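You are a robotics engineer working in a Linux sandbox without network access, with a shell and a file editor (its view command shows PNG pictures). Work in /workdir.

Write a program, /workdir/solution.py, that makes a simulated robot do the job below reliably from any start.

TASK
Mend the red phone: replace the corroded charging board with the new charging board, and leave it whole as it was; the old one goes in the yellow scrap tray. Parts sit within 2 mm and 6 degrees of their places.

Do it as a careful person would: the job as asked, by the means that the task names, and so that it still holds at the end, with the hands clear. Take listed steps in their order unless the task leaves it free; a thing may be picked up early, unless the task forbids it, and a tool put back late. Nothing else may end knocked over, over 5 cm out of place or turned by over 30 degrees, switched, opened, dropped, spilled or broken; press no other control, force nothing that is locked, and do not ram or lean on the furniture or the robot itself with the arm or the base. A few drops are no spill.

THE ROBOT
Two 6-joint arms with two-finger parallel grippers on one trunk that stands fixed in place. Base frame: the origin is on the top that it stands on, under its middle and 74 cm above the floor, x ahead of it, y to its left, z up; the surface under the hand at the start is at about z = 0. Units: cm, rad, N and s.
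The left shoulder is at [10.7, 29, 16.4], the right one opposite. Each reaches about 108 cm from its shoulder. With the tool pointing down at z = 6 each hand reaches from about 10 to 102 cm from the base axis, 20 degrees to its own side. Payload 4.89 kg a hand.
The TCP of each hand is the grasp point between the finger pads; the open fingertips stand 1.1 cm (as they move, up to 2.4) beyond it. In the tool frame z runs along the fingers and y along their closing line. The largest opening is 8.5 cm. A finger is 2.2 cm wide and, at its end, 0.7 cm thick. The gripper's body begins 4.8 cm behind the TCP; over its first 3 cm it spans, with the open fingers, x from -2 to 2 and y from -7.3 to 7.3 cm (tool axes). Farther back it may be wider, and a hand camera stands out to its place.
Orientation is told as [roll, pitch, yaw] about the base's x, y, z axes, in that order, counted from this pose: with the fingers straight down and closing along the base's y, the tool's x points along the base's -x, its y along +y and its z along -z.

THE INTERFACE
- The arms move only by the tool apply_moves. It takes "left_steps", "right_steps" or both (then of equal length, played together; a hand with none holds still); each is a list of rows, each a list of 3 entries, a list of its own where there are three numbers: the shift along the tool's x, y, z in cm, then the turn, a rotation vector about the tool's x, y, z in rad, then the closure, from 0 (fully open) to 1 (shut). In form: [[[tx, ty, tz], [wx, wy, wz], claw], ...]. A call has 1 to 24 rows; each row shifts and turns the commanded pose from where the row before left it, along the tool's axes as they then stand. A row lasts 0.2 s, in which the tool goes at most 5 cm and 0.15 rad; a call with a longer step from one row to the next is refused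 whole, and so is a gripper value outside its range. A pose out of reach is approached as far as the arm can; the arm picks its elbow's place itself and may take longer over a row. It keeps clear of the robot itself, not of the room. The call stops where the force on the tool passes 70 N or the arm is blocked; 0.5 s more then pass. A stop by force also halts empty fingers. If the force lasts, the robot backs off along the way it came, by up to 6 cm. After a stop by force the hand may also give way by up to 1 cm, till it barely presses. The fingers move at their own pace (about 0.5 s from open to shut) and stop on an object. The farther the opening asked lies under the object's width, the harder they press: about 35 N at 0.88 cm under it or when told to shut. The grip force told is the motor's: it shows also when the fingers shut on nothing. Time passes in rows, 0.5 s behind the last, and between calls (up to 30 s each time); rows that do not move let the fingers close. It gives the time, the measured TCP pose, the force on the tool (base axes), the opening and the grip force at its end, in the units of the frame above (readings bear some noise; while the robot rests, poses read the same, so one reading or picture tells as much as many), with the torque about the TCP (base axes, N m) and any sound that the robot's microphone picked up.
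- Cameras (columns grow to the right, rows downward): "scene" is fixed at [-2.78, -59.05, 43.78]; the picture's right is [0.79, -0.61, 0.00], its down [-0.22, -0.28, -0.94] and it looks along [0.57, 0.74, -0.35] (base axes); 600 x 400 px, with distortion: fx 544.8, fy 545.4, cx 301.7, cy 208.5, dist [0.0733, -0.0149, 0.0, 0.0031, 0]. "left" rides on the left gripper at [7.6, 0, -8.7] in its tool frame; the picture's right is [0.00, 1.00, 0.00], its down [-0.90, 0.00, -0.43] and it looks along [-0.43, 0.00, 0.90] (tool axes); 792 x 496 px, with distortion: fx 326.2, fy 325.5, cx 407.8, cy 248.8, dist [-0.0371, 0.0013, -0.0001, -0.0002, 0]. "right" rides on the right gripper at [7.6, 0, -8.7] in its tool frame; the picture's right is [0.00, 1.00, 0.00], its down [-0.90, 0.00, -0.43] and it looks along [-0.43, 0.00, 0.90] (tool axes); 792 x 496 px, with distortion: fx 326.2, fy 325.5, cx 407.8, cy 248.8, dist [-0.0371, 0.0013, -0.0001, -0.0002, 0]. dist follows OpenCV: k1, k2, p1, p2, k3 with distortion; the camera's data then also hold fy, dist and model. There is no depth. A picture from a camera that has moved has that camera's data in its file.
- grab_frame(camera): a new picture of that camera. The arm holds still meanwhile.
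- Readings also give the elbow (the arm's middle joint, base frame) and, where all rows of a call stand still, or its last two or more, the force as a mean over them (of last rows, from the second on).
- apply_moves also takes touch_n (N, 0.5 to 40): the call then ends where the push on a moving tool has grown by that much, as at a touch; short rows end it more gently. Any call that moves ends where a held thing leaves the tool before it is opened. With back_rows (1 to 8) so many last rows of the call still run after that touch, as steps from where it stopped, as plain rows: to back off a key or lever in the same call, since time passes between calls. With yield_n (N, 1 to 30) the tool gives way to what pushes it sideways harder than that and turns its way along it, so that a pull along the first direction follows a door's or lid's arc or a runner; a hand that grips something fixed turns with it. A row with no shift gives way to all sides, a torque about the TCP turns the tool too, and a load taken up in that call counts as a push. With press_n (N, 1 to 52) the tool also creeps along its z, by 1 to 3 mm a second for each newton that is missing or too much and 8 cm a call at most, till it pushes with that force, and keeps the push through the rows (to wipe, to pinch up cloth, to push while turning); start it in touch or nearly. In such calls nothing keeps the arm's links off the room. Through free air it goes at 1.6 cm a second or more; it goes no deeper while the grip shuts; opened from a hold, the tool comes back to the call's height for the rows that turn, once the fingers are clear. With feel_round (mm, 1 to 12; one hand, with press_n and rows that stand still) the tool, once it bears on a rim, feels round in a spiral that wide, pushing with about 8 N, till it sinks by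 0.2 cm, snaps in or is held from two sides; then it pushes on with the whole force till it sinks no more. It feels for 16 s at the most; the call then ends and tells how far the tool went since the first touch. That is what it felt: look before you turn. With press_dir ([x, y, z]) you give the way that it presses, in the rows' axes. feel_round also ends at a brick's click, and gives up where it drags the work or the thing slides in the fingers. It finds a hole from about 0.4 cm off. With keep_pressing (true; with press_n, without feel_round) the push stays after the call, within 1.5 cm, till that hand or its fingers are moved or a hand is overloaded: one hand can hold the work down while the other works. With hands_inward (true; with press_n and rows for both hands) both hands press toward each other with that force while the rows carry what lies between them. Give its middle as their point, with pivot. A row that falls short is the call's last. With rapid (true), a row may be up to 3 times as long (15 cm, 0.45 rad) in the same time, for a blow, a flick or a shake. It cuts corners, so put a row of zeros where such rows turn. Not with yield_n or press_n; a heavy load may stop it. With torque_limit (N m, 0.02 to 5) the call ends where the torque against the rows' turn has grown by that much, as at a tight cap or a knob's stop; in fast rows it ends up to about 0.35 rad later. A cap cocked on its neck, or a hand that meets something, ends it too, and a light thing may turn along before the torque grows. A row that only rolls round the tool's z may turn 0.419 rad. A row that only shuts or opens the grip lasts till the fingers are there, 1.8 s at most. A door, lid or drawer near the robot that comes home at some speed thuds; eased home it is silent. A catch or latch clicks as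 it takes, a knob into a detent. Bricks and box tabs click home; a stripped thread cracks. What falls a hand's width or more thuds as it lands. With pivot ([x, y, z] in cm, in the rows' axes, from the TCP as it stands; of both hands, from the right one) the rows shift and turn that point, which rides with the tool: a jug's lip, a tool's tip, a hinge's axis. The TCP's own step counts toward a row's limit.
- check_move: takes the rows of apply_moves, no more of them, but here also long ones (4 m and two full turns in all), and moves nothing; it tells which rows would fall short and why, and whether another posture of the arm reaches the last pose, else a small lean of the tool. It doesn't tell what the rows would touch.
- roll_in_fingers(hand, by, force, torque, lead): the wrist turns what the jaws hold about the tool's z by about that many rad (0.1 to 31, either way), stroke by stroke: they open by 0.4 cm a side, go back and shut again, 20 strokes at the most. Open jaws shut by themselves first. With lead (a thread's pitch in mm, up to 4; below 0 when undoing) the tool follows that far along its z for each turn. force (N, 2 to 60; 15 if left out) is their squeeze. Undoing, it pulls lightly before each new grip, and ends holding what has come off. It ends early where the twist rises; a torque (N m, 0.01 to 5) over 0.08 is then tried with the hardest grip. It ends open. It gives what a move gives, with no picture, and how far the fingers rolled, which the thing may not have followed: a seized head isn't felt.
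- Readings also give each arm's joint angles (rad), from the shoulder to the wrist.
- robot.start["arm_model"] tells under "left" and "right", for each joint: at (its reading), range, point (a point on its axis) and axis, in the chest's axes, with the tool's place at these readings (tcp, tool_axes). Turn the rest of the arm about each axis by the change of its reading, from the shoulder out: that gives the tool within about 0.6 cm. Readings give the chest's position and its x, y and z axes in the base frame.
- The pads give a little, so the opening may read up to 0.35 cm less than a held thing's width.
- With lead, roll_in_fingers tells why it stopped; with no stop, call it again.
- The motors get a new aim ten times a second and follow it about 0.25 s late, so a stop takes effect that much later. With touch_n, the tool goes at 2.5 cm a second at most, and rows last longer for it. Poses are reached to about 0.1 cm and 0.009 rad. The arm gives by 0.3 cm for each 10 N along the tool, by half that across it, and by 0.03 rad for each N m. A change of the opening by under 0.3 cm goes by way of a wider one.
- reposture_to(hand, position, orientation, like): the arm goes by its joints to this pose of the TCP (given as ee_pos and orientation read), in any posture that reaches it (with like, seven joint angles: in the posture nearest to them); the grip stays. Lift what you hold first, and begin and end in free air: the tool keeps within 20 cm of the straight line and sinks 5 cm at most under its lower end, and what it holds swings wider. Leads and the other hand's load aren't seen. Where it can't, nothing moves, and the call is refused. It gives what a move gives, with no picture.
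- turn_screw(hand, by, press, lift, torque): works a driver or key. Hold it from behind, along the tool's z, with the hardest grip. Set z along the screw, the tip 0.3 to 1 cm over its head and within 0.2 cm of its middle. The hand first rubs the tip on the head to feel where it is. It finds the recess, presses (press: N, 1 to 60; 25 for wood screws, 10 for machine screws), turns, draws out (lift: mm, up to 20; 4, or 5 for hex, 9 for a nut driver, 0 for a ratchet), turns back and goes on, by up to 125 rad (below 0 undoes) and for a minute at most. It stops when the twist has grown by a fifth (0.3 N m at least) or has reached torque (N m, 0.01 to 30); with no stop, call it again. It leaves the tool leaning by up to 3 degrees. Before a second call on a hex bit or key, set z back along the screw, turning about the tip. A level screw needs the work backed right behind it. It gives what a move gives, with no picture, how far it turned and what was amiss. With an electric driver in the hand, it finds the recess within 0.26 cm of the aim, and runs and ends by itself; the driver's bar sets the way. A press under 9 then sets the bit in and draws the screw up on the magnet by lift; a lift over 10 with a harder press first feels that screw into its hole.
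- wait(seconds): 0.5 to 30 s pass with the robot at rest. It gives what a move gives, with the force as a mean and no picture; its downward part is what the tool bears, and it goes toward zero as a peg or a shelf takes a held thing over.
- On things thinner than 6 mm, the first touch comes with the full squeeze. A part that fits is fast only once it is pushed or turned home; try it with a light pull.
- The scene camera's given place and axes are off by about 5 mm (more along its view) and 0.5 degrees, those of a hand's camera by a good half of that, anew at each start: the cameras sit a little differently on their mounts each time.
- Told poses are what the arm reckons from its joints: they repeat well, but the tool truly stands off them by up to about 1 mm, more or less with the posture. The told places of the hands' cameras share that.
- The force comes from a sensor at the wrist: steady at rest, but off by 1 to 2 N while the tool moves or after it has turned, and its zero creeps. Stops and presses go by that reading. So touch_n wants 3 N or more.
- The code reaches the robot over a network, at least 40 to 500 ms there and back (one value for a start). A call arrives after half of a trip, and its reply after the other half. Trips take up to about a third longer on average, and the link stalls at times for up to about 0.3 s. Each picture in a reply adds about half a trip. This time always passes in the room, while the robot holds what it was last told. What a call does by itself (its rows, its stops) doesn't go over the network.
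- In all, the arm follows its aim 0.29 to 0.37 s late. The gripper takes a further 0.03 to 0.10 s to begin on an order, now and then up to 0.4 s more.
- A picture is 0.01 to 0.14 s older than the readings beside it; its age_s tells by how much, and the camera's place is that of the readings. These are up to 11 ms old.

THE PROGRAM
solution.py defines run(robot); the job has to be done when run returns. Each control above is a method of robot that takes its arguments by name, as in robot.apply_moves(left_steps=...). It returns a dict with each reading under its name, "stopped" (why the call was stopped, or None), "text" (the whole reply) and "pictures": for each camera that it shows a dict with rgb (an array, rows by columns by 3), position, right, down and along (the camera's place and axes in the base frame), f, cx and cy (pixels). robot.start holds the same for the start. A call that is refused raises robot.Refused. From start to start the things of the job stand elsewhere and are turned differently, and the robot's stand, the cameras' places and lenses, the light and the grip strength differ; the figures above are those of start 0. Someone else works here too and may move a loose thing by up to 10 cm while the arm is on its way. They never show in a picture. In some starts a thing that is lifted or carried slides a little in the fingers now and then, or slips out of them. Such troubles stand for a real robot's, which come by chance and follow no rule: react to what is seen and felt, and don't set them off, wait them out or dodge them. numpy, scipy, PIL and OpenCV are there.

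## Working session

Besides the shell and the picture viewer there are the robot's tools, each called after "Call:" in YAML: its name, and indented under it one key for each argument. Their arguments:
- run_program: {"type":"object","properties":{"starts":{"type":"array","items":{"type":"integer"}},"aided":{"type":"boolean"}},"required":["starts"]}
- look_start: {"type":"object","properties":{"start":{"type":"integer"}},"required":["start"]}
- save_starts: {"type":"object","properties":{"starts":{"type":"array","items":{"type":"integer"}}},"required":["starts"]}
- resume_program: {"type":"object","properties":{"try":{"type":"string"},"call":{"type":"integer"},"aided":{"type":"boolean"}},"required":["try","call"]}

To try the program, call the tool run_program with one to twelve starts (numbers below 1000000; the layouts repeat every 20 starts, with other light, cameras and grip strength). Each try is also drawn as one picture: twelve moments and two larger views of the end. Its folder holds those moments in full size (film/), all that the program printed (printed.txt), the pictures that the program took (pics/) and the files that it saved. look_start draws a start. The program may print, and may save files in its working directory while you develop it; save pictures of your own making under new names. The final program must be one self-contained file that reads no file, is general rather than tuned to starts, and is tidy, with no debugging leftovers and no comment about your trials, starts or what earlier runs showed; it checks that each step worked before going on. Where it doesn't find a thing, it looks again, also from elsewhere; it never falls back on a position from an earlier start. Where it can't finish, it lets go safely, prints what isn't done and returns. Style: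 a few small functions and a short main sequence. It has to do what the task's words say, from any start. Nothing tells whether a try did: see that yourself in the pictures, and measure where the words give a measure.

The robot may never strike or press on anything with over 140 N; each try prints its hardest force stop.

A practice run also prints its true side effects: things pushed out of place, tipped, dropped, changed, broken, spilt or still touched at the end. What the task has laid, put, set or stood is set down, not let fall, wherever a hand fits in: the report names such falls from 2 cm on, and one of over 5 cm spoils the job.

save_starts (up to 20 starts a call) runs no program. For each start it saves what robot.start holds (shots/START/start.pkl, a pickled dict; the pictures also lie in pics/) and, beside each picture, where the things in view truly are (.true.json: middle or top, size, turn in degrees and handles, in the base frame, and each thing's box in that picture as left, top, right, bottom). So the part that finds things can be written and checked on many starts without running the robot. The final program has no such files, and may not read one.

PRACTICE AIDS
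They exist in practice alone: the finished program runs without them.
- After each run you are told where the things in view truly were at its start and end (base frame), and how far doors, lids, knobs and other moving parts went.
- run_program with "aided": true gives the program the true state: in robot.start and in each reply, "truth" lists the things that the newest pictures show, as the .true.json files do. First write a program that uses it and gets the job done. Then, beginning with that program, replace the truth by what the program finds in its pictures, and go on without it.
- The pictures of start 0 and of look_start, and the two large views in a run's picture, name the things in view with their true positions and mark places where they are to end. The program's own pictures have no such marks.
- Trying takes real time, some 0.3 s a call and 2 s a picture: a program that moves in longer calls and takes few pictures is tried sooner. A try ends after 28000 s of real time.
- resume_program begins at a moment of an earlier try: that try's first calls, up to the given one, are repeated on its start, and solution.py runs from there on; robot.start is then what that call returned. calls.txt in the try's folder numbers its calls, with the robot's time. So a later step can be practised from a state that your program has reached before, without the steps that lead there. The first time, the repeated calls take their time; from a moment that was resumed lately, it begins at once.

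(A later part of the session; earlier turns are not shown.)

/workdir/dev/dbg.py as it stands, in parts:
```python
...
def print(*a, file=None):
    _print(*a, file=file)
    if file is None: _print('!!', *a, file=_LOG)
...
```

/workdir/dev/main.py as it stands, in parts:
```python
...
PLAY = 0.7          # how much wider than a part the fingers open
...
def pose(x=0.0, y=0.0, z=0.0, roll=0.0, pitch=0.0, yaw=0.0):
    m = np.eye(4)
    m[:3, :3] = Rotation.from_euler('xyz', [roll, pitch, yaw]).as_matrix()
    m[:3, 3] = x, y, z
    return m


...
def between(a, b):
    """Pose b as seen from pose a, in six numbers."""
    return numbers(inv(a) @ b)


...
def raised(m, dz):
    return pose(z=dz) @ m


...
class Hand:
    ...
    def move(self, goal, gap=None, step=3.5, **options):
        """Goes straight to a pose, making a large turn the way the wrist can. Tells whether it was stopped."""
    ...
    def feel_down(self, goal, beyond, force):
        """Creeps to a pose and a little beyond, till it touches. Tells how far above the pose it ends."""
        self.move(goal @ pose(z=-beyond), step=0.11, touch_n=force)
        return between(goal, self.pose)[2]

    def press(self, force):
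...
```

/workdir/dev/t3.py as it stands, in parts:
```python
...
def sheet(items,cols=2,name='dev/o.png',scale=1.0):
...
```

View /workdir/runs/021_start8/film.png

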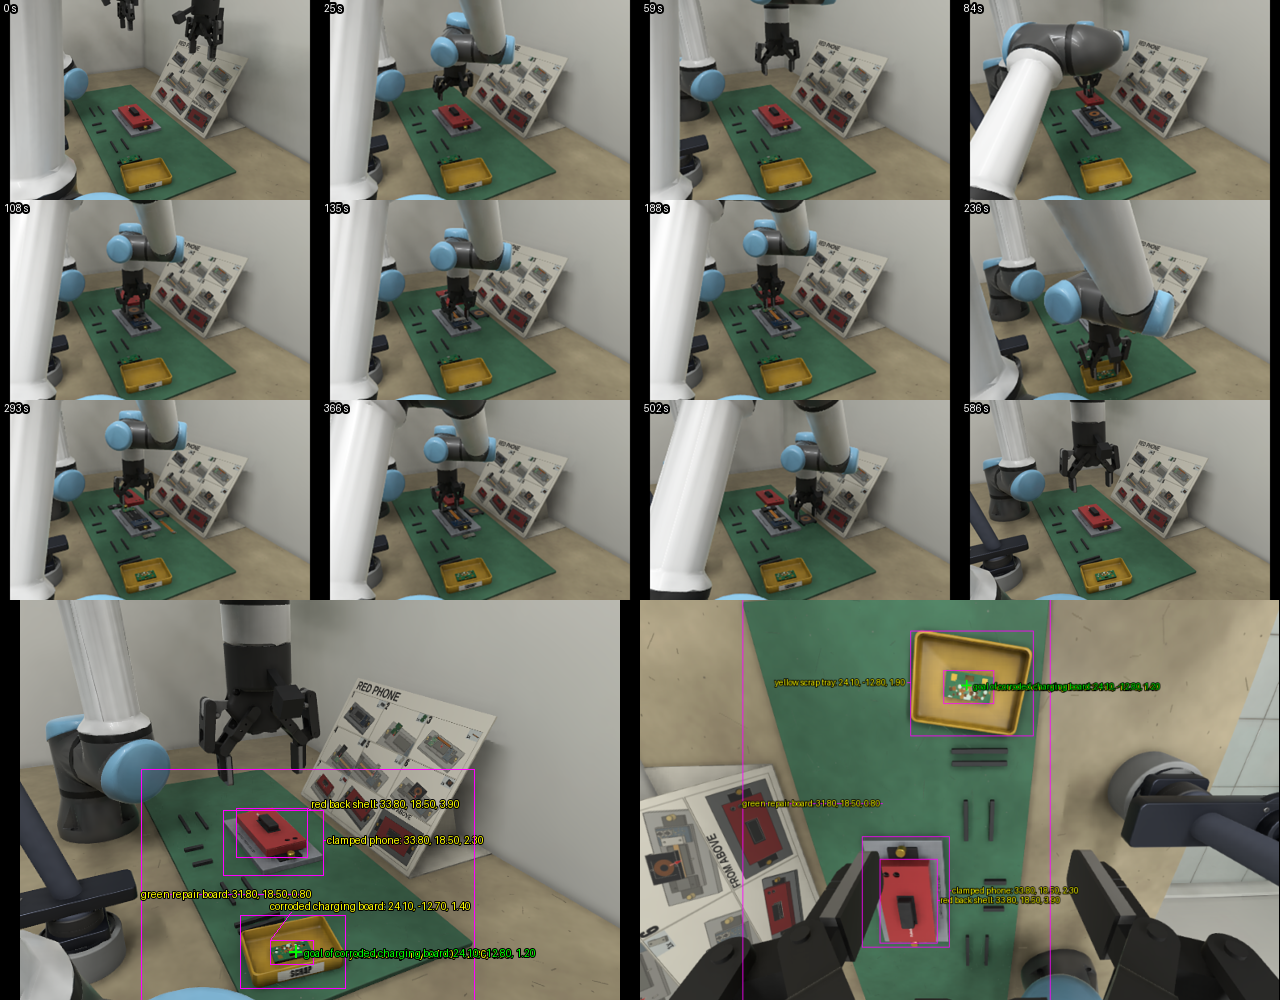

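```bash
cd /workdir; ls runs | tail -5; cat dev/main.py dev/dbg.py | diff -q - solution.py; sed -n '/^def pick/,/^class Job/p' dev/main.py
```

```text
018_start1
019_start1
020_start1
021_start0
021_start8
def pick(hand, part):
    """Grips a part by its sides and lifts it clear. Gives the pose in which it lay."""
    tips, width = part.fingertips(part.best_grip())
    gap = width + PLAY

    def grasp():
        return upright(part.pose @ tips, LEAN) @ pose(z=fingertip(gap))

    hand.go(hand.at_height(grasp(), max(CLEAR + 0.3, part.pose[2, 3] + 1.2), gap), gap)
    confirm(hand, part)
    goal, part.known = grasp(), False
    part.missed_grips += 1
    hand.settle(goal @ pose(z=max(part.depth, 0) + 0.3 + 2 * tilt(part.pose)))
    short = hand.feel_down(goal, 0.2, 4)
    if short > max(part.depth - 0.25, 0.15):
        raise Mishap('the fingers came down on something')
    hand.move(goal @ pose(z=max(short, -0.05) + 0.07 + fingertip(width) - fingertip(gap)))
    confirm(hand, part)
    lay, part.known = part.pose, False
    hand.grip(part, width)
    part.missed_grips = 0
    hand.rise()
    return lay


def carry(hand, target):
    """Takes the held part to above a pose, as low as clears everything."""
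    hand.go(hand.at_height(target @ inv(hand.hold), CLEAR), step=3)


def set_down(hand, spot):
    """Lowers the held part till it touches the surface at a spot, lets go and looks how it lies."""
    part, goal = hand.held, hand.at_height(spot @ inv(hand.hold), spot[2, 3])
    if not hand.move(raised(goal, 0.5), step=0.5, touch_n=5):
        hand.move(raised(goal, -1), step=0.12, touch_n=4)
    hand.release()
    part.pose = spot @ pose(z=part.height)
    confirm(hand, part)


def measure_hold(hand):
    """Looks how the held part lies in the fingers, and whether it can be fitted like that."""
    part, view = hand.held, hand.look()
    firm = fit(part, view.at @ hand.hold, [view], FIRM, (3, 2, 2))[0]
    slides = [pose(0, y, z, roll) for y in (0, -0.3, 0.3) for z in (0, -0.25) for roll in (0, -0.1, 0.1)]
    merit = view.shows(part, firm)
    slid = best_fit(part, [view.at @ s @ hand.hold for s in slides], [view], SLID, max(merit + 0.08, 0.4))
    if slid is None and merit < 0.4:
        raise Mishap('it is not seen in the fingers as it was taken')
    hand.hold = inv(view.at) @ (firm if slid is None else slid)
    _, y, z, *turn = between(part.fingertips()[0], inv(hand.hold) @ pose(z=-fingertip(hand.gap)))
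    if abs(y) > 0.5 or norm(turn) > 0.15 or z - 1.1 * abs(turn[0]) < -0.6 * part.entry:
        raise Mishap('it lies askew in the fingers')


def lower_into(hand, seat):
    """Lowers the held part over its pins, trying a little to each side where it stands on them."""
    part, hand.snapped = hand.held, False
    for x, y in ((0, 0), (0, -0.11), (0, 0.11), (0.11, 0), (-0.11, 0)):
        measure_hold(hand)
        goal = seat @ pose(x, y) @ inv(hand.hold)
        hand.settle(raised(goal, part.entry + 0.3))
        short = hand.feel_down(goal, 0.4, 6)
        if short < -0.3:
            raise Mishap('its seat is not there')
        if short < 0.6 * part.entry:
            return hand.snapped or hand.press(12)
        hand.rise()
    raise Mishap('it does not go into its seat')


def press_home(hand, part):
    """Presses on a part with the shut fingertips."""
    for y, z in part.presses:
        goal = part.pose @ pose(0, y, z + fingertip(0))
        hand.go(hand.at_height(goal, max(CLEAR, goal[2, 3] - 1.2), 0), gap=0)
        hand.go(raised(goal, 0.6), step=1)
        hand.feel_down(goal, 0.3, 5)
        hand.press(14)
        hand.rise()


def check_seat(hand, part):
    """Sees that a part lies flat in its seat; all but the board must have been heard to snap in."""
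    seat = part.pose
    hand.go(hand.at_height(seat @ part.fingertips()[0], seat[2, 3] + 3, 8.5), gap=8.5)
    confirm(hand, part, FREE)
    off = abs(between(seat, part.pose))
    part.known = norm(off[:2]) < 0.35 and off[2] + off[3:5] @ part.half[::-1] < 0.4
    if not part.known or not (hand.snapped or part.corroded is False):
        raise Mishap('it does not sit home')


# ---------------------------------------------------------------- the job

class Job:
```

```bash
cd /workdir; python3 - <<'EOF'
s=open('dev/main.py').read()
def rep(a,b):
    global s
    assert s.count(a)==1,(a,s.count(a)); s=s.replace(a,b)
rep('''        """Creeps to a pose and a little beyond, till it touches. Tells how far above the pose it ends."""
        self.move(goal @ pose(z=-beyond), step=0.11, touch_n=force)
        return between(goal, self.pose)[2]
''','''        """Creeps a little beyond a pose, feeling twice for an early touch. Tells how far above the pose it ends."""
        for _ in range(2):
            self.move(goal @ pose(z=-beyond), step=0.11, touch_n=force)
            short = between(goal, self.pose)[2]
            if short < 0.15:
                break
        return short
''')
rep('''    if not hand.move(raised(goal, 0.5), step=0.5, touch_n=5):
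        hand.move(raised(goal, -1), step=0.12, touch_n=4)
''','''    hand.move(raised(goal, 0.5), step=0.5, touch_n=5)
    hand.feel_down(goal, 1, 4)
''')
rep("    gap = width + PLAY\n","    gap = width + (PLAY if part.missed_grips < 2 else PLAY / 2)\n")
open('dev/main.py','w').write(s)
EOF
cat dev/main.py dev/dbg.py > solution.py
```

```text
(no output)
```

Call:
run_program:
  starts: [10,11,9,12]
  aided: true

```text
start 10: the program ran to its end; ended at 484 s after 380 calls; force stops 0; side effects: none; picture: runs/022_start10/film.png
truly, at the start (base frame, cm): new charging board middle [22.8, -4.5, 1.7], turned -90.0 degrees; red back shell middle [33.8, 18.5, 3.9], turned -90.0 degrees; fix scrap top [38.8, -11.5, 1.2], turned -90.0 degrees; yellow scrap tray middle [38.8, -11.5, 1.9], turned -90.0 degrees; phone repair leaflet middle [59.5, 15.4, 13.3], turned -91.0 degrees; clamped phone middle [33.8, 18.5, 2.3], turned -90.0 degrees; green repair board middle [31.8, 18.5, 0.8], turned -90.0 degrees
truly, at the end (base frame, cm): red back shell middle [33.7, 18.5, 3.9], turned -90.0 degrees; corroded charging board middle [38.8, -11.6, 1.4], turned 179.0 degrees; fix scrap top [38.8, -11.5, 1.2], turned -90.0 degrees; yellow scrap tray middle [38.8, -11.5, 1.9], turned -90.0 degrees; phone repair leaflet middle [59.5, 15.4, 13.3], turned -91.0 degrees; clamped phone middle [33.7, 18.5, 2.3], turned -90.0 degrees; green repair board middle [31.8, 18.5, 0.8], turned -90.0 degrees
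END t 483.9

start 11: the program ran to its end; ended at 539 s after 380 calls; force stops 0; side effects: none; picture: runs/022_start11/film.png
truly, at the start (base frame, cm): new charging board middle [22.8, -14.5, 1.7], turned -90.0 degrees; red back shell middle [33.8, 8.5, 3.9], turned -90.0 degrees; fix scrap top [34.3, -14.1, 1.2], turned -104.0 degrees; phone repair leaflet middle [59.7, 10.9, 13.3], turned -91.0 degrees; yellow scrap tray middle [34.3, -14.1, 1.9], turned -104.0 degrees; clamped phone middle [33.8, 8.5, 2.3], turned -90.0 degrees; green repair board middle [31.8, 8.5, 0.8], turned -90.0 degrees
truly, at the end (base frame, cm): red back shell middle [33.8, 8.5, 3.9], turned -90.0 degrees; corroded charging board middle [34.2, -14.1, 1.4], turned 165.0 degrees; fix scrap top [34.3, -14.1, 1.2], turned -104.0 degrees; yellow scrap tray middle [34.3, -14.1, 1.9], turned -104.0 degrees; clamped phone middle [33.8, 8.5, 2.3], turned -90.0 degrees; green repair board middle [31.8, 8.5, 0.8], turned -90.0 degrees; phone repair leaflet middle [59.7, 10.9, 13.3], turned -91.0 degrees
END t 539.2

start 9: the program ran to its end; ended at 534 s after 415 calls; force stops 0; side effects: none; picture: runs/022_start9/film.png
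truly, at the start (base frame, cm): new charging board middle [27.8, -9.5, 1.7], turned -90.0 degrees; red back shell middle [38.8, 13.5, 3.9], turned -90.0 degrees; fix scrap top [38.8, -10.8, 1.2], turned -95.0 degrees; phone repair leaflet middle [64.0, 13.5, 13.3], turned -90.0 degrees; yellow scrap tray middle [38.8, -10.8, 1.9], turned -95.0 degrees; clamped phone middle [38.8, 13.5, 2.3], turned -90.0 degrees; green repair board middle [36.8, 13.5, 0.8], turned -90.0 degrees
truly, at the end (base frame, cm): new charging board middle [38.7, 19.6, 3.0], turned -90.0 degrees; red back shell middle [38.7, 13.5, 3.9], turned -90.0 degrees; corroded charging board middle [38.8, -11.4, 1.4], turned 176.0 degrees; fix scrap top [38.8, -10.8, 1.2], turned -95.0 degrees; yellow scrap tray middle [38.8, -10.8, 1.9], turned -95.0 degrees; clamped phone middle [38.7, 13.5, 2.3], turned -90.0 degrees; green repair board middle [36.8, 13.5, 0.8], turned -90.0 degrees; phone repair leaflet middle [64.0, 13.5, 13.3], turned -90.0 degrees
new board: it slipped out of the fingers
END t 533.6

start 12: the program ran to its end; ended at 559 s after 377 calls; force stops 0; side effects: none; picture: runs/022_start12/film.png
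truly, at the start (base frame, cm): new charging board middle [22.8, -9.5, 1.7], turned -90.0 degrees; red back shell middle [33.8, 13.5, 3.9], turned -90.0 degrees; fix scrap top [38.8, -16.5, 1.2], turned -90.0 degrees; phone repair leaflet middle [59.0, 13.5, 13.3], turned -90.0 degrees; yellow scrap tray middle [38.8, -16.5, 1.9], turned -90.0 degrees; clamped phone middle [33.8, 13.5, 2.3], turned -90.0 degrees; green repair board middle [31.8, 13.5, 0.8], turned -90.0 degrees
truly, at the end (base frame, cm): red back shell middle [33.8, 13.5, 3.9], turned -90.0 degrees; corroded charging board middle [38.9, -16.5, 1.4], turned -179.0 degrees; fix scrap top [38.8, -16.5, 1.2], turned -90.0 degrees; yellow scrap tray middle [38.8, -16.5, 1.9], turned -90.0 degrees; clamped phone middle [33.8, 13.5, 2.3], turned -90.0 degrees; phone repair leaflet middle [59.0, 13.5, 13.3], turned -90.0 degrees; green repair board middle [31.8, 13.5, 0.8], turned -90.0 degrees
END t 558.8
```

```bash
cd /workdir; sed -n '/== scrap/,/== put_in flex/p' runs/022_start9/log.txt | cut -c1-240
```

```text
== scrap corroded board t=204.0
  #163 207.1 scrap/survey/go n=4 [38.74, 7.49, 22.13] [0.0, 0.002, 1.574] F [-0.9, -0.5, -0.4] gap 8.51 0.1  
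 FIT v39 phone holder scrap/survey/confirm [38.774 13.435  1.78   0.     0.    -0.001] [0.88] hand [  0.054   6.006 -20.312   0.003] TRUE [38.8, 13.5, 2.3] -90.0 0 0.1s
  #166 210.0 scrap/survey/go n=3 [38.77, 11.57, 10.16] [0.0, 0.003, 1.574] F [-0.8, -0.7, -0.3] gap 8.51 0.0  
 FIT v40 phone holder scrap/survey/confirm [38.761 13.467  1.78   0.     0.    -0.001] [0.86] hand [-0.03   1.907 -8.38  -0.   ] TRUE [38.8, 13.5, 2.3] -90.0 0 0.1s
  #169 212.8 scrap/pick/go n=3 [38.69, 19.59, 6.58] [0.0, 0.003, 1.574] F [-0.5, -1.0, 0.2] gap 5.91 0.1  
 FIT v41 corroded board scrap/pick/confirm [38.785 19.55   3.162  0.001 -0.    -0.001] [0.81] hand [ 0.078 -0.011 -3.448  0.001] TRUE [38.8, 19.6, 3.0] -90.0 0 0.1s
  #172 215.3 scrap/pick/settle/go n=1 [38.76, 19.51, 5.34] [-0.002, 0.0, 1.574] F [-0.7, -0.7, -0.5] gap 5.91 0.2  
  #173 218.1 scrap/pick/feel_down n=9 [38.78, 19.54, 4.64] [0.0, 0.0, 1.574] F [0.0, 0.6, 3.4] gap 5.91 0.9  
   FEEL from [-0.025 -0.039  0.634 -0.001 -0.002  0.004] to [-0.005 -0.009 -0.066]
  #174 219.1 scrap/pick n=1 [38.77, 19.55, 4.82] [-0.002, 0.0, 1.574] F [0.6, 0.4, -0.2] gap 5.91 0.2  
 FIT v42 corroded board scrap/pick/confirm [38.761 19.578  3.163  0.001 -0.    -0.003] [0.77] hand [-0.022  0.018 -1.667  0.001] TRUE [38.8, 19.6, 3.0] -90.0 0 0.1s
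  #177 222.1 scrap/pick/grip/fingers n=3 [38.78, 19.56, 4.83] [-0.002, 0.0, 1.574] F [0.3, 0.8, 0.2] gap 5.2 39.4  
  #178 223.7 scrap/pick/rise/go n=4 [38.77, 19.52, 6.43] [-0.002, 0.0, 1.574] F [-0.5, 0.9, 0.0] gap 5.2 39.7  
  #179 227.1 scrap/carry/go n=13 [38.86, -11.16, 6.47] [0.0, 0.005, -0.072] F [0.7, -1.6, 2.7] gap 5.2 40.3  
 FIT v43 scrap tray scrap/confirm [ 38.628 -11.418   3.65   -0.139   0.024  -1.648] [0.44] hand [ 0.275 -0.209 -2.811 -0.134] TRUE [38.8, -10.8, 1.9] -95.0 0 0.1s
  #182 230.3 scrap/set_down n=5 [38.68, -11.46, 4.48] [0.0, 0.005, -0.07] F [0.8, -0.4, 0.8] gap 5.2 40.0  
  #183 233.7 scrap/set_down/feel_down n=14 [38.72, -11.42, 3.27] [0.0, 0.003, -0.07] F [-0.7, -0.1, 0.3] gap 5.2 39.6  stopped in row 14 (right hand): TOUCH
   FEEL from [ 0.02   0.07   0.552 -0.004  0.002 -0.001] to [-0.025  0.108 -0.658]
  #184 235.1 scrap/set_down/release/fingers n=1 [38.64, -11.5, 3.26] [0.0, 0.003, -0.07] F [-1.0, -0.5, -0.8] gap 5.96 0.0  
  #185 236.7 scrap/set_down/release/rise/go n=4 [38.64, -11.43, 7.75] [0.0, 0.003, -0.07] F [-0.1, -0.6, -0.6] gap 5.96 0.0  
 FIT v44 corroded board scrap/set_down/confirm [ 38.755 -11.409   1.555  -0.      0.     -1.645] [0.64] hand [-0.028  0.121 -6.185  0.003] TRUE [38.8, -11.4, 1.4] 176.0 0 0.1s
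PLACE corroded board [-0.004  6.111  1.383  0.    -0.    -0.003]
== put_in new board t=236.7
  #188 241.6 put_in/survey/go n=13 [38.6, 7.5, 21.98] [-0.002, 0.003, 1.578] F [-0.3, 2.4, -4.2] gap 8.51 0.1  
 FIT v45 phone holder put_in/survey/confirm [38.784 13.476  1.78   0.     0.    -0.001] [0.87] hand [  0.155   6.045 -20.208   0.002] TRUE [38.8, 13.5, 2.3] -90.0 0 0.1s
  #191 244.4 put_in/survey/go n=3 [38.68, 11.56, 10.11] [0.0, 0.005, 1.576] F [-1.7, 2.9, -3.6] gap 8.51 0.0  
 FIT v46 phone holder put_in/survey/confirm [38.761 13.432  1.78   0.    -0.    -0.   ] [0.84] hand [ 0.084  1.899 -8.366  0.002] TRUE [38.8, 13.5, 2.3] -90.0 0 0.1s
  #194 248.1 put_in/pick/go n=7 [27.8, -9.61, 6.69] [-0.004, -0.002, 1.576] F [-0.7, 2.2, -3.3] gap 5.91 0.0  
 FIT v47 new board put_in/pick/confirm [27.745 -9.537  1.896  0.001  0.    -0.001] [0.77] hand [-0.064  0.063 -4.784  0.003] TRUE [27.8, -9.5, 1.7] -90.0 0 0.1s
  #197 250.8 put_in/pick/settle/go n=2 [27.76, -9.63, 4.19] [0.0, 0.004, 1.576] F [-1.7, 1.8, -2.7] gap 5.91 0.0  
  #198 251.7 put_in/pick/settle/go n=1 [27.77, -9.52, 4.11] [-0.002, 0.002, 1.576] F [-1.1, 2.8, -3.6] gap 5.91 0.1  
  #199 254.6 put_in/pick/feel_down n=9 [27.81, -9.5, 3.36] [0.0, 0.002, 1.576] F [-0.1, -1.3, 1.1] gap 5.91 0.0  stopped in row 9 (right hand): TOUCH
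   FEEL from [ 0.024  0.018  0.67  -0.003 -0.002  0.007] to [ 0.064  0.038 -0.08 ]
  #200 255.6 put_in/pick n=1 [27.72, -9.58, 3.61] [0.0, 0.002, 1.567] F [-0.3, 0.0, -0.1] gap 5.91 0.1  
 FIT v48 new board put_in/pick/confirm [27.76  -9.543  1.907  0.001  0.    -0.003] [0.71] hand [ 0.039  0.03  -1.733  0.003] TRUE [27.8, -9.5, 1.7] -90.0 0 0.1s
  #203 258.4 put_in/pick/grip/fingers n=3 [27.72, -9.57, 3.65] [-0.002, 0.002, 1.567] F [-0.2, 0.4, -0.3] gap 5.2 38.0  
  #204 260.4 put_in/pick/rise/go n=6 [27.71, -9.58, 6.54] [-0.002, 0.002, 1.567] F [-0.4, -0.7, 0.0] gap 5.2 38.2  
  #205 261.8 put_in/carry/go n=11 [29.68, -4.33, 6.52] [0.0, 0.01, 1.567] F [-0.3, -0.4, 0.2] gap 4.21 0.1  stopped in row 4 (right hand): the held thing left the tool; the commanded pose is now the
!! new board: it slipped out of the fingers
  #206 263.0 rise/go n=2 [29.62, -4.43, 8.18] [0.0, 0.01, 1.567] F [0.3, -0.1, -1.1] gap 4.21 0.0  
  #207 264.9 put_in/survey/go n=5 [38.71, 7.37, 22.13] [0.0, 0.003, 1.567] F [0.0, -0.5, 0.4] gap 8.49 0.1  
 FIT v49 phone holder put_in/survey/confirm [38.779 13.416  1.78   0.     0.    -0.   ] [0.87] hand [  0.005   6.117 -20.332   0.003] TRUE [38.8, 13.5, 2.3] -90.0 0 0.1s
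  #210 267.8 put_in/survey/go n=3 [38.79, 11.47, 10.12] [0.0, 0.005, 1.567] F [0.1, -1.0, -0.3] gap 8.49 0.1  
 FIT v50 phone holder put_in/survey/confirm [38.765 13.452  1.78   0.     0.    -0.   ] [0.9] hand [-0.04   2.017 -8.374  0.003] TRUE [38.8, 13.5, 2.3] -90.0 0 0.1s
  #213 271.3 put_in/locate/sight/go n=6 [29.67, -6.73, 20.2] [-0.004, -0.002, 1.565] F [0.2, 0.3, -0.8] gap 8.49 0.0  
 FIT v51 new board put_in/locate/sight [29.981 -6.112  1.074 -0.019  0.016 -0.162] [0.74] hand [  0.251   0.676 -19.114  -0.015] TRUE [30.0, -6.1, 1.0] -99.0 0 0.4s
  #216 275.5 put_in/locate/sight/go n=3 [29.9, -7.13, 10.92] [0.0, 0.004, 1.567] F [0.5, -0.8, 0.1] gap 8.49 0.1  
  #219 278.1 put_in/locate/sight/go n=2 [29.99, 0.38, 10.95] [-0.002, 0.007, 1.567] F [-0.4, -0.7, 0.5] gap 8.49 0.0  
 FIT v53 new board put_in/locate/sight [29.973 -6.109  1.159  0.001  0.003 -0.165] [0.72, 0.76] hand [ 0.008 -6.45  -9.781  0.003] TRUE [30.0, -6.1, 1.0] -99.0 0 1.3s
  #222 282.4 put_in/pick/go n=3 [29.92, -6.14, 6.62] [0.002, -0.002, 1.405] F [0.4, -0.3, 0.2] gap 5.89 0.1  
 FIT v54 new board put_in/pick/confirm [29.97  -6.094  1.175  0.     0.    -0.167] [0.68] hand [ 0.056  0.034 -5.445  0.   ] TRUE [30.0, -6.1, 1.0] -99.0 0 0.1s
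  #225 285.2 put_in/pick/settle/go n=3 [29.93, -6.12, 3.43] [0.002, 0.001, 1.405] F [0.4, -0.6, 0.0] gap 5.89 0.3  
  #226 287.8 put_in/pick/feel_down n=9 [29.94, -6.12, 2.65] [0.0, 0.0, 1.405] F [-0.7, -0.6, 2.7] gap 5.89 0.0  
   FEEL from [-0.036 -0.032  0.711 -0.001  0.002  0.001] to [-0.026 -0.03  -0.069]
  #227 288.8 put_in/pick n=1 [29.94, -6.13, 2.91] [0.002, 0.0, 1.405] F [-0.5, -0.5, 0.7] gap 5.89 0.0  
 FIT v55 new board put_in/pick/confirm [29.97  -6.124  1.204  0.001  0.    -0.167] [0.73] hand [ 0.034  0.002 -1.725  0.001] TRUE [30.0, -6.1, 1.0] -99.0 0 0.1s
  #230 291.9 put_in/pick/grip/fingers n=3 [29.95, -6.13, 2.95] [0.002, 0.0, 1.405] F [-0.6, -1.2, 1.5] gap 5.2 38.3  
  #231 294.3 put_in/pick/rise/go n=8 [29.87, -6.16, 6.57] [0.0, 0.0, 1.405] F [0.3, -0.3, 0.3] gap 5.2 38.3  
  #232 297.1 put_in/carry/go n=10 [38.69, 19.51, 6.53] [-0.002, 0.004, 1.576] F [-0.2, -0.2, 0.5] gap 5.2 38.7  
 FIT v56 new board put_in/lower_into/measure_hold NONE TRUE [38.7, 19.5, 4.6] -90.0 0 0.4s
  #235 299.9 put_in/lower_into/settle/go n=1 [38.76, 19.57, 6.2] [-0.002, 0.002, 1.574] F [-0.2, -0.3, 0.1] gap 5.2 37.8  
  #236 303.8 put_in/lower_into/feel_down n=16 [38.77, 19.56, 4.91] [-0.002, 0.002, 1.574] F [-1.0, 0.2, 0.1] gap 5.2 37.9  stopped in row 16 (right hand): TOUCH
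   FEEL from [-0.003 -0.023  1.271  0.    -0.003  0.001] to [ 0.008 -0.03  -0.019]
  #237 305.4 put_in/lower_into/press n=4 [38.77, 19.56, 4.9] [0.001, 0.0, 1.576] F [0.8, 0.3, 10.0] gap 5.2 38.3  
  #238 306.9 put_in/release/fingers n=1 [38.76, 19.56, 4.9] [0.0, 0.002, 1.574] F [-0.3, 0.7, 0.3] gap 5.96 0.0  
  #239 308.3 put_in/release/rise/go n=3 [38.77, 19.59, 7.37] [-0.002, 0.002, 1.574] F [-0.7, 0.6, -0.3] gap 5.96 0.1  
  #240 309.3 put_in/press_home/go n=1 [38.75, 19.56, 6.72] [0.0, 0.002, 1.567] F [0.2, 0.8, 0.5] gap 0.0 31.9  
  #241 310.3 put_in/press_home/go n=1 [38.76, 19.54, 6.06] [-0.002, 0.002, 1.565] F [-1.4, -0.1, 0.4] gap 0.0 32.0  
  #242 312.7 put_in/press_home/feel_down n=8 [38.73, 19.53, 5.5] [-0.002, 0.0, 1.565] F [0.1, -1.4, 4.1] gap 0.0 30.1  
   FEEL from [ 0.007 -0.05   0.458 -0.002 -0.002 -0.006] to [-0.023 -0.06  -0.102]
  #243 314.3 put_in/press_home/press n=4 [38.74, 19.54, 5.49] [-0.002, 0.0, 1.567] F [-1.7, -3.7, 13.0] gap 0.0 29.8  
  #244 315.6 put_in/press_home/rise/go n=3 [38.73, 19.56, 7.69] [-0.002, 0.002, 1.565] F [0.3, 0.1, 0.0] gap 0.0 32.0  
  #245 316.6 put_in/check_seat/go n=1 [38.74, 19.57, 7.17] [0.0, 0.002, 1.572] F [0.6, 0.8, 0.0] gap 8.51 0.1  
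 FIT v57 new board put_in/check_seat/confirm [38.737 19.587  3.147  0.005  0.002  0.005] [0.8] hand [-0.003  0.035 -4.023  0.007] TRUE [38.8, 19.6, 3.0] -90.0 0 0.1s
== put_in flex strip t=316.6
```

```bash
cd /workdir; cat > dev/sum.py <<'EOF'
import sys,re
for run in sys.argv[1:]:
    L=open(f'runs/{run}/log.txt').read().splitlines(); print('#####',run)
    step=''; out={}; low=[]
    for i,l in enumerate(L):
        if l.startswith('=='): step=l[3:].split(' t=')[0]; out[step]=[]
        elif l.startswith('!!'): out[step].append('['+l[3:]+']')
        elif 'FEEL' in l:
            who=L[i-1].split()[2].split('/'); k={'pick':'k','set_down':'d','lower_into':'I','press_home':'p'}.get(who[-2],'?')
            out[step].append(k+l.rstrip(']').split()[-1].lstrip('['))
        elif ' FIT' in l and 'NONE' not in l:
            sc=[float(x) for x in re.findall(r'\] \[([0-9., ]+)\] hand',l)[0].split(',')]
            if min(sc)<0.58: low.append((l.split()[1],l.split()[2],min(sc)))
            if 'measure_hold' in l: out[step].append('SLID')
        if l.startswith('  #'):
            for w in re.findall('snap|pop|thud|click|crack',l): out.get(step,[]).append(w)
            F=re.findall(r'F \[(.*?)\]',l)
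            if F and max(abs(float(x)) for x in F[0].split(','))>20: out[step].append('F='+F[0])
    print('; '.join(f"{s.split()[0][:4]} {s.split()[-1]}: {' '.join(o)}" for s,o in out.items() if o)); print('low',low)
EOF
python3 dev/sum.py 022_start10 022_start11 022_start9 022_start12
```

```text
##### 022_start10
take shell: k-0.097 pop d-0.019; take coil: k-0.123 pop d-0.064; take cover: k-0.012 pop d-0.093; take speaker: k-0.242 pop d0.012; take strip: k0.043 pop d-0.056; scra board: k0.053 d0.101; put_ board: k0.016 I-0.027 p-0.015; put_ strip: k-0.242 I0.128 snap p0.038 p0.048; put_ speaker: k0.065 snap I-0.044; put_ cover: k-0.015 snap I0.006; put_ coil: k-0.12 snap I0.02; put_ shell: k-0.098 snap I0.035; chec board: [END t 483.9]
low []
##### 022_start11
take shell: k-0.116 pop d-0.015; take coil: k-0.141 pop d-0.066; take cover: k-0.07 pop d-0.107; take speaker: k-0.177 pop d-0.031; take strip: k0.077 pop d-0.027; scra board: k0.033 d0.073; put_ board: k0.025 I0. p0.018; put_ strip: k-0.194 snap I0.047 p0.037 p0.027; put_ speaker: k0.055 snap I0.028; put_ cover: k0.042 snap I0.005; put_ coil: k-0.156 snap I0.03; put_ shell: k-0.13 snap I-0.039; chec board: [END t 539.2]
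low []
##### 022_start9
take shell: k-0.195 pop d-0.022; take coil: k-0.226 pop d-0.064; take cover: k-0.122 pop d0.185; take speaker: k-0.239 pop d-0.11; take strip: k-0.068 pop d-0.06; scra board: k-0.066 d-0.658; put_ board: k-0.08 [new board: it slipped out of the fingers] k-0.069 I-0.019 p-0.102; put_ strip: k-0.173 snap I0.007 p-0.111 p-0.081; put_ speaker: k-0.049 snap I0.011; put_ cover: k-0.098 snap I-0.001; put_ coil: k-0.191 snap I-0.007; put_ shell: k-0.21 snap I0.; chec board: [END t 533.6]
low [('v43', 'scrap', 0.44)]
##### 022_start12
take shell: k-0.122 pop d-0.023; take coil: k-0.149 pop d-0.085; take cover: k-0.042 pop d-0.101; take speaker: k-0.164 pop d-0.131; take strip: k0.089 pop d-0.088; scra board: k0.023 d0.058; put_ board: k-0.024 I-0.035 p-0.012; put_ strip: k-0.233 snap I0.045 p0.02 p0.01; put_ speaker: k0.033 snap I0.012; put_ cover: k-0.024 snap I0.027; put_ coil: k-0.167 snap I-0.004; put_ shell: k-0.149 snap I-0.032; chec board: [END t 558.8]
low [('v43', 'scrap', 0.52)]
```

```bash
cd /workdir; for r in 022_start9 022_start12 022_start10 022_start11 021_start0 021_start8; do grep "FIT.*scrap tray" runs/$r/log.txt | cut -c1-200; echo; done; python3 -c "
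import sys; sys.path.insert(0,'dev')
from t3 import *
sheet([('022_start9',n) for n in (11,12,13,43)]+[('022_start12',13),('022_start12',43)],2)"
```

```text
 FIT v11 scrap tray look_for/locate/sight [ 38.677 -11.122   3.092   0.026  -0.035   1.493] [0.81] hand [  5.682   2.795 -16.983   0.027] TRUE [38.8, -10.8, 1.9] -95.0 0 0.3s
 FIT v13 scrap tray look_for/locate/sight [ 38.869 -11.124   3.033   0.139  -0.024   1.488] [0.64, 0.76] hand [  0.2    -6.392 -10.6     0.14 ] TRUE [38.8, -10.8, 1.9] -95.0 0 0.8s
 FIT v43 scrap tray scrap/confirm [ 38.628 -11.418   3.65   -0.139   0.024  -1.648] [0.44] hand [ 0.275 -0.209 -2.811 -0.134] TRUE [38.8, -10.8, 1.9] -95.0 0 0.1s
 FIT v88 scrap tray check_tray/scrap/in_tray/locate/sight [ 38.74  -11.001   2.873  -0.002  -0.058   1.483] [0.77] hand [  0.055   2.756 -17.353  -0.008] TRUE [38.8, -10.8, 1.9] -95.0 0 0.4s
 FIT v90 scrap tray check_tray/scrap/in_tray/locate/sight [ 38.757 -10.805   2.865   0.016   0.      1.488] [0.76, 0.79] hand [  0.049  -6.221 -10.857   0.009] TRUE [38.8, -10.8, 1.9] -95.0 0 0.7s

 FIT v11 scrap tray look_for/locate/sight [ 38.812 -16.463   2.92   -0.021   0.022   1.565] [0.82] hand [  5.741  -3.093 -17.217  -0.021] TRUE [38.8, -16.5, 1.9] -90.0 0 0.3s
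 FIT v13 scrap tray look_for/locate/sight [ 38.81  -16.497   2.836  -0.006  -0.009   1.572] [0.83, 0.85] hand [ -0.091  -6.85  -10.767  -0.006] TRUE [38.8, -16.5, 1.9] -90.0 0 1.0s
 FIT v43 scrap tray scrap/confirm [ 38.791 -16.478   2.892   0.002  -0.     -1.572] [0.52] hand [-0.029 -0.144 -3.657 -0.002] TRUE [38.8, -16.5, 1.9] -90.0 0 0.1s
 FIT v81 scrap tray check_tray/scrap/in_tray/locate/sight [ 38.821 -16.485   2.824  -0.     -0.001   1.571] [0.78] hand [  0.098   1.81  -17.16   -0.007] TRUE [38.8, -16.5, 1.9] -90.0 0 0.5s
 FIT v83 scrap tray check_tray/scrap/in_tray/locate/sight [ 38.807 -16.479   2.835  -0.011  -0.002   1.571] [0.79, 0.8] hand [  0.054  -6.87  -10.711  -0.018] TRUE [38.8, -16.5, 1.9] -90.0 0 0.9s

 FIT v11 scrap tray look_for/locate/sight [ 38.761 -11.482   2.854  -0.025   0.01    1.568] [0.82] hand [  5.91   -2.674 -17.556  -0.025] TRUE [38.8, -11.5, 1.9] -90.0 0 0.4s
 FIT v13 scrap tray look_for/locate/sight [ 38.828 -11.493   2.84    0.001  -0.004   1.571] [0.82, 0.87] hand [  0.207  -6.353 -11.12    0.001] TRUE [38.8, -11.5, 1.9] -90.0 0 0.7s
 FIT v43 scrap tray scrap/confirm [ 38.785 -11.526   2.859   0.002  -0.     -1.582] [0.58] hand [-0.012  0.072 -3.701  0.004] TRUE [38.8, -11.5, 1.9] -90.0 0 0.1s
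 FIT v81 scrap tray check_tray/scrap/in_tray/locate/sight [ 38.82  -11.673   2.851   0.004  -0.052   1.572] [0.78] hand [  0.03    2.242 -17.635   0.006] TRUE [38.8, -11.5, 1.9] -90.0 0 0.5s
 FIT v83 scrap tray check_tray/scrap/in_tray/locate/sight [ 38.826 -11.498   2.831   0.002  -0.004   1.571] [0.8, 0.82] hand [  0.06   -6.146 -11.112   0.004] TRUE [38.8, -11.5, 1.9] -90.0 0 1.0s

 FIT v11 scrap tray look_for/locate/sight [ 34.231 -14.364   2.905  -0.003  -0.059   1.319] [0.82] hand [  1.372   4.313 -17.471  -0.003] TRUE [34.3, -14.1, 1.9] -104.0 0 0.3s
 FIT v13 scrap tray look_for/locate/sight [ 34.321 -14.06    2.851   0.002   0.007   1.322] [0.81, 0.86] hand [  0.23   -6.288 -11.041   0.003] TRUE [34.3, -14.1, 1.9] -104.0 0 1.0s
 FIT v43 scrap tray scrap/confirm [ 34.296 -14.13    2.882   0.001   0.     -1.83 ] [0.58] hand [ 0.074  0.118 -3.778  0.003] TRUE [34.3, -14.1, 1.9] -104.0 0 0.1s
 FIT v81 scrap tray check_tray/scrap/in_tray/locate/sight [ 34.244 -14.299   2.902  -0.01   -0.036   1.319] [0.75] hand [ -0.05    1.956 -17.445  -0.014] TRUE [34.3, -14.1, 1.9] -104.0 0 0.4s
 FIT v83 scrap tray check_tray/scrap/in_tray/locate/sight [ 34.313 -14.07    2.807   0.004   0.004   1.323] [0.76, 0.78] hand [  0.197  -6.369 -11.035   0.   ] TRUE [34.3, -14.1, 1.9] -104.0 0 1.1s

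 FIT v11 scrap tray look_for/locate/sight [41.934 -6.433  3.24   0.02  -0.061  1.41 ] [0.81] hand [  8.936   7.291 -17.17    0.02 ] TRUE [42.2, -5.8, 1.9] 80.0 0 0.8s
 FIT v13 scrap tray look_for/locate/sight [42.185 -5.818  2.844  0.005 -0.     1.403] [0.82, 0.85] hand [  0.217  -5.898 -11.136   0.005] TRUE [42.2, -5.8, 1.9] 80.0 0 1.5s
 FIT v43 scrap tray scrap/confirm [42.278 -5.868  2.846 -0.001  0.    -1.735] [0.61] hand [ 0.114  0.024 -3.635  0.003] TRUE [42.2, -5.8, 1.9] 80.0 0 0.1s
 FIT v81 scrap tray check_tray/scrap/in_tray/locate/sight [42.211 -5.536  2.78   0.013  0.039  1.406] [0.77] hand [ -0.037   2.446 -17.773   0.01 ] TRUE [42.2, -5.8, 1.9] 80.0 0 0.3s
 FIT v83 scrap tray check_tray/scrap/in_tray/locate/sight [42.16  -5.961  2.889  0.002 -0.039  1.398] [0.66, 0.68] hand [ -0.009  -6.977 -11.059  -0.001] TRUE [42.2, -5.8, 1.9] 80.0 0 0.7s

 FIT v11 scrap tray look_for/locate/sight [ 24.213 -12.818   2.981   0.013  -0.052   2.999] [0.66] hand [ -8.494  -4.278 -17.598   0.014] TRUE [24.1, -12.8, 1.9] -9.0 0 0.9s
 FIT v13 scrap tray look_for/locate/sight [ 24.043 -12.794   2.861  -0.005  -0.005   2.995] [0.76, 0.77] hand [  0.157  -6.587 -11.176  -0.003] TRUE [24.1, -12.8, 1.9] -9.0 0 1.3s
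 FIT v43 scrap tray scrap/confirm [ 24.059 -12.728   2.885  -0.002   0.     -0.154] [0.54] hand [ 0.018  0.065 -3.525  0.001] TRUE [24.1, -12.8, 1.9] -8.0 0 0.1s
 FIT v99 scrap tray check_tray/scrap/in_tray/locate/sight [ 24.012 -12.831   2.956  -0.008   0.002   2.994] [0.7] hand [  0.256   2.002 -17.731  -0.015] TRUE [24.1, -12.8, 1.9] -9.0 0 0.3s
 FIT v101 scrap tray check_tray/scrap/in_tray/locate/sight [ 24.052 -12.776   2.871   0.001  -0.002   2.995] [0.65, 0.73] hand [  0.318  -6.548 -11.236  -0.006] TRUE [24.1, -12.8, 1.9] -9.0 0 0.8s
```

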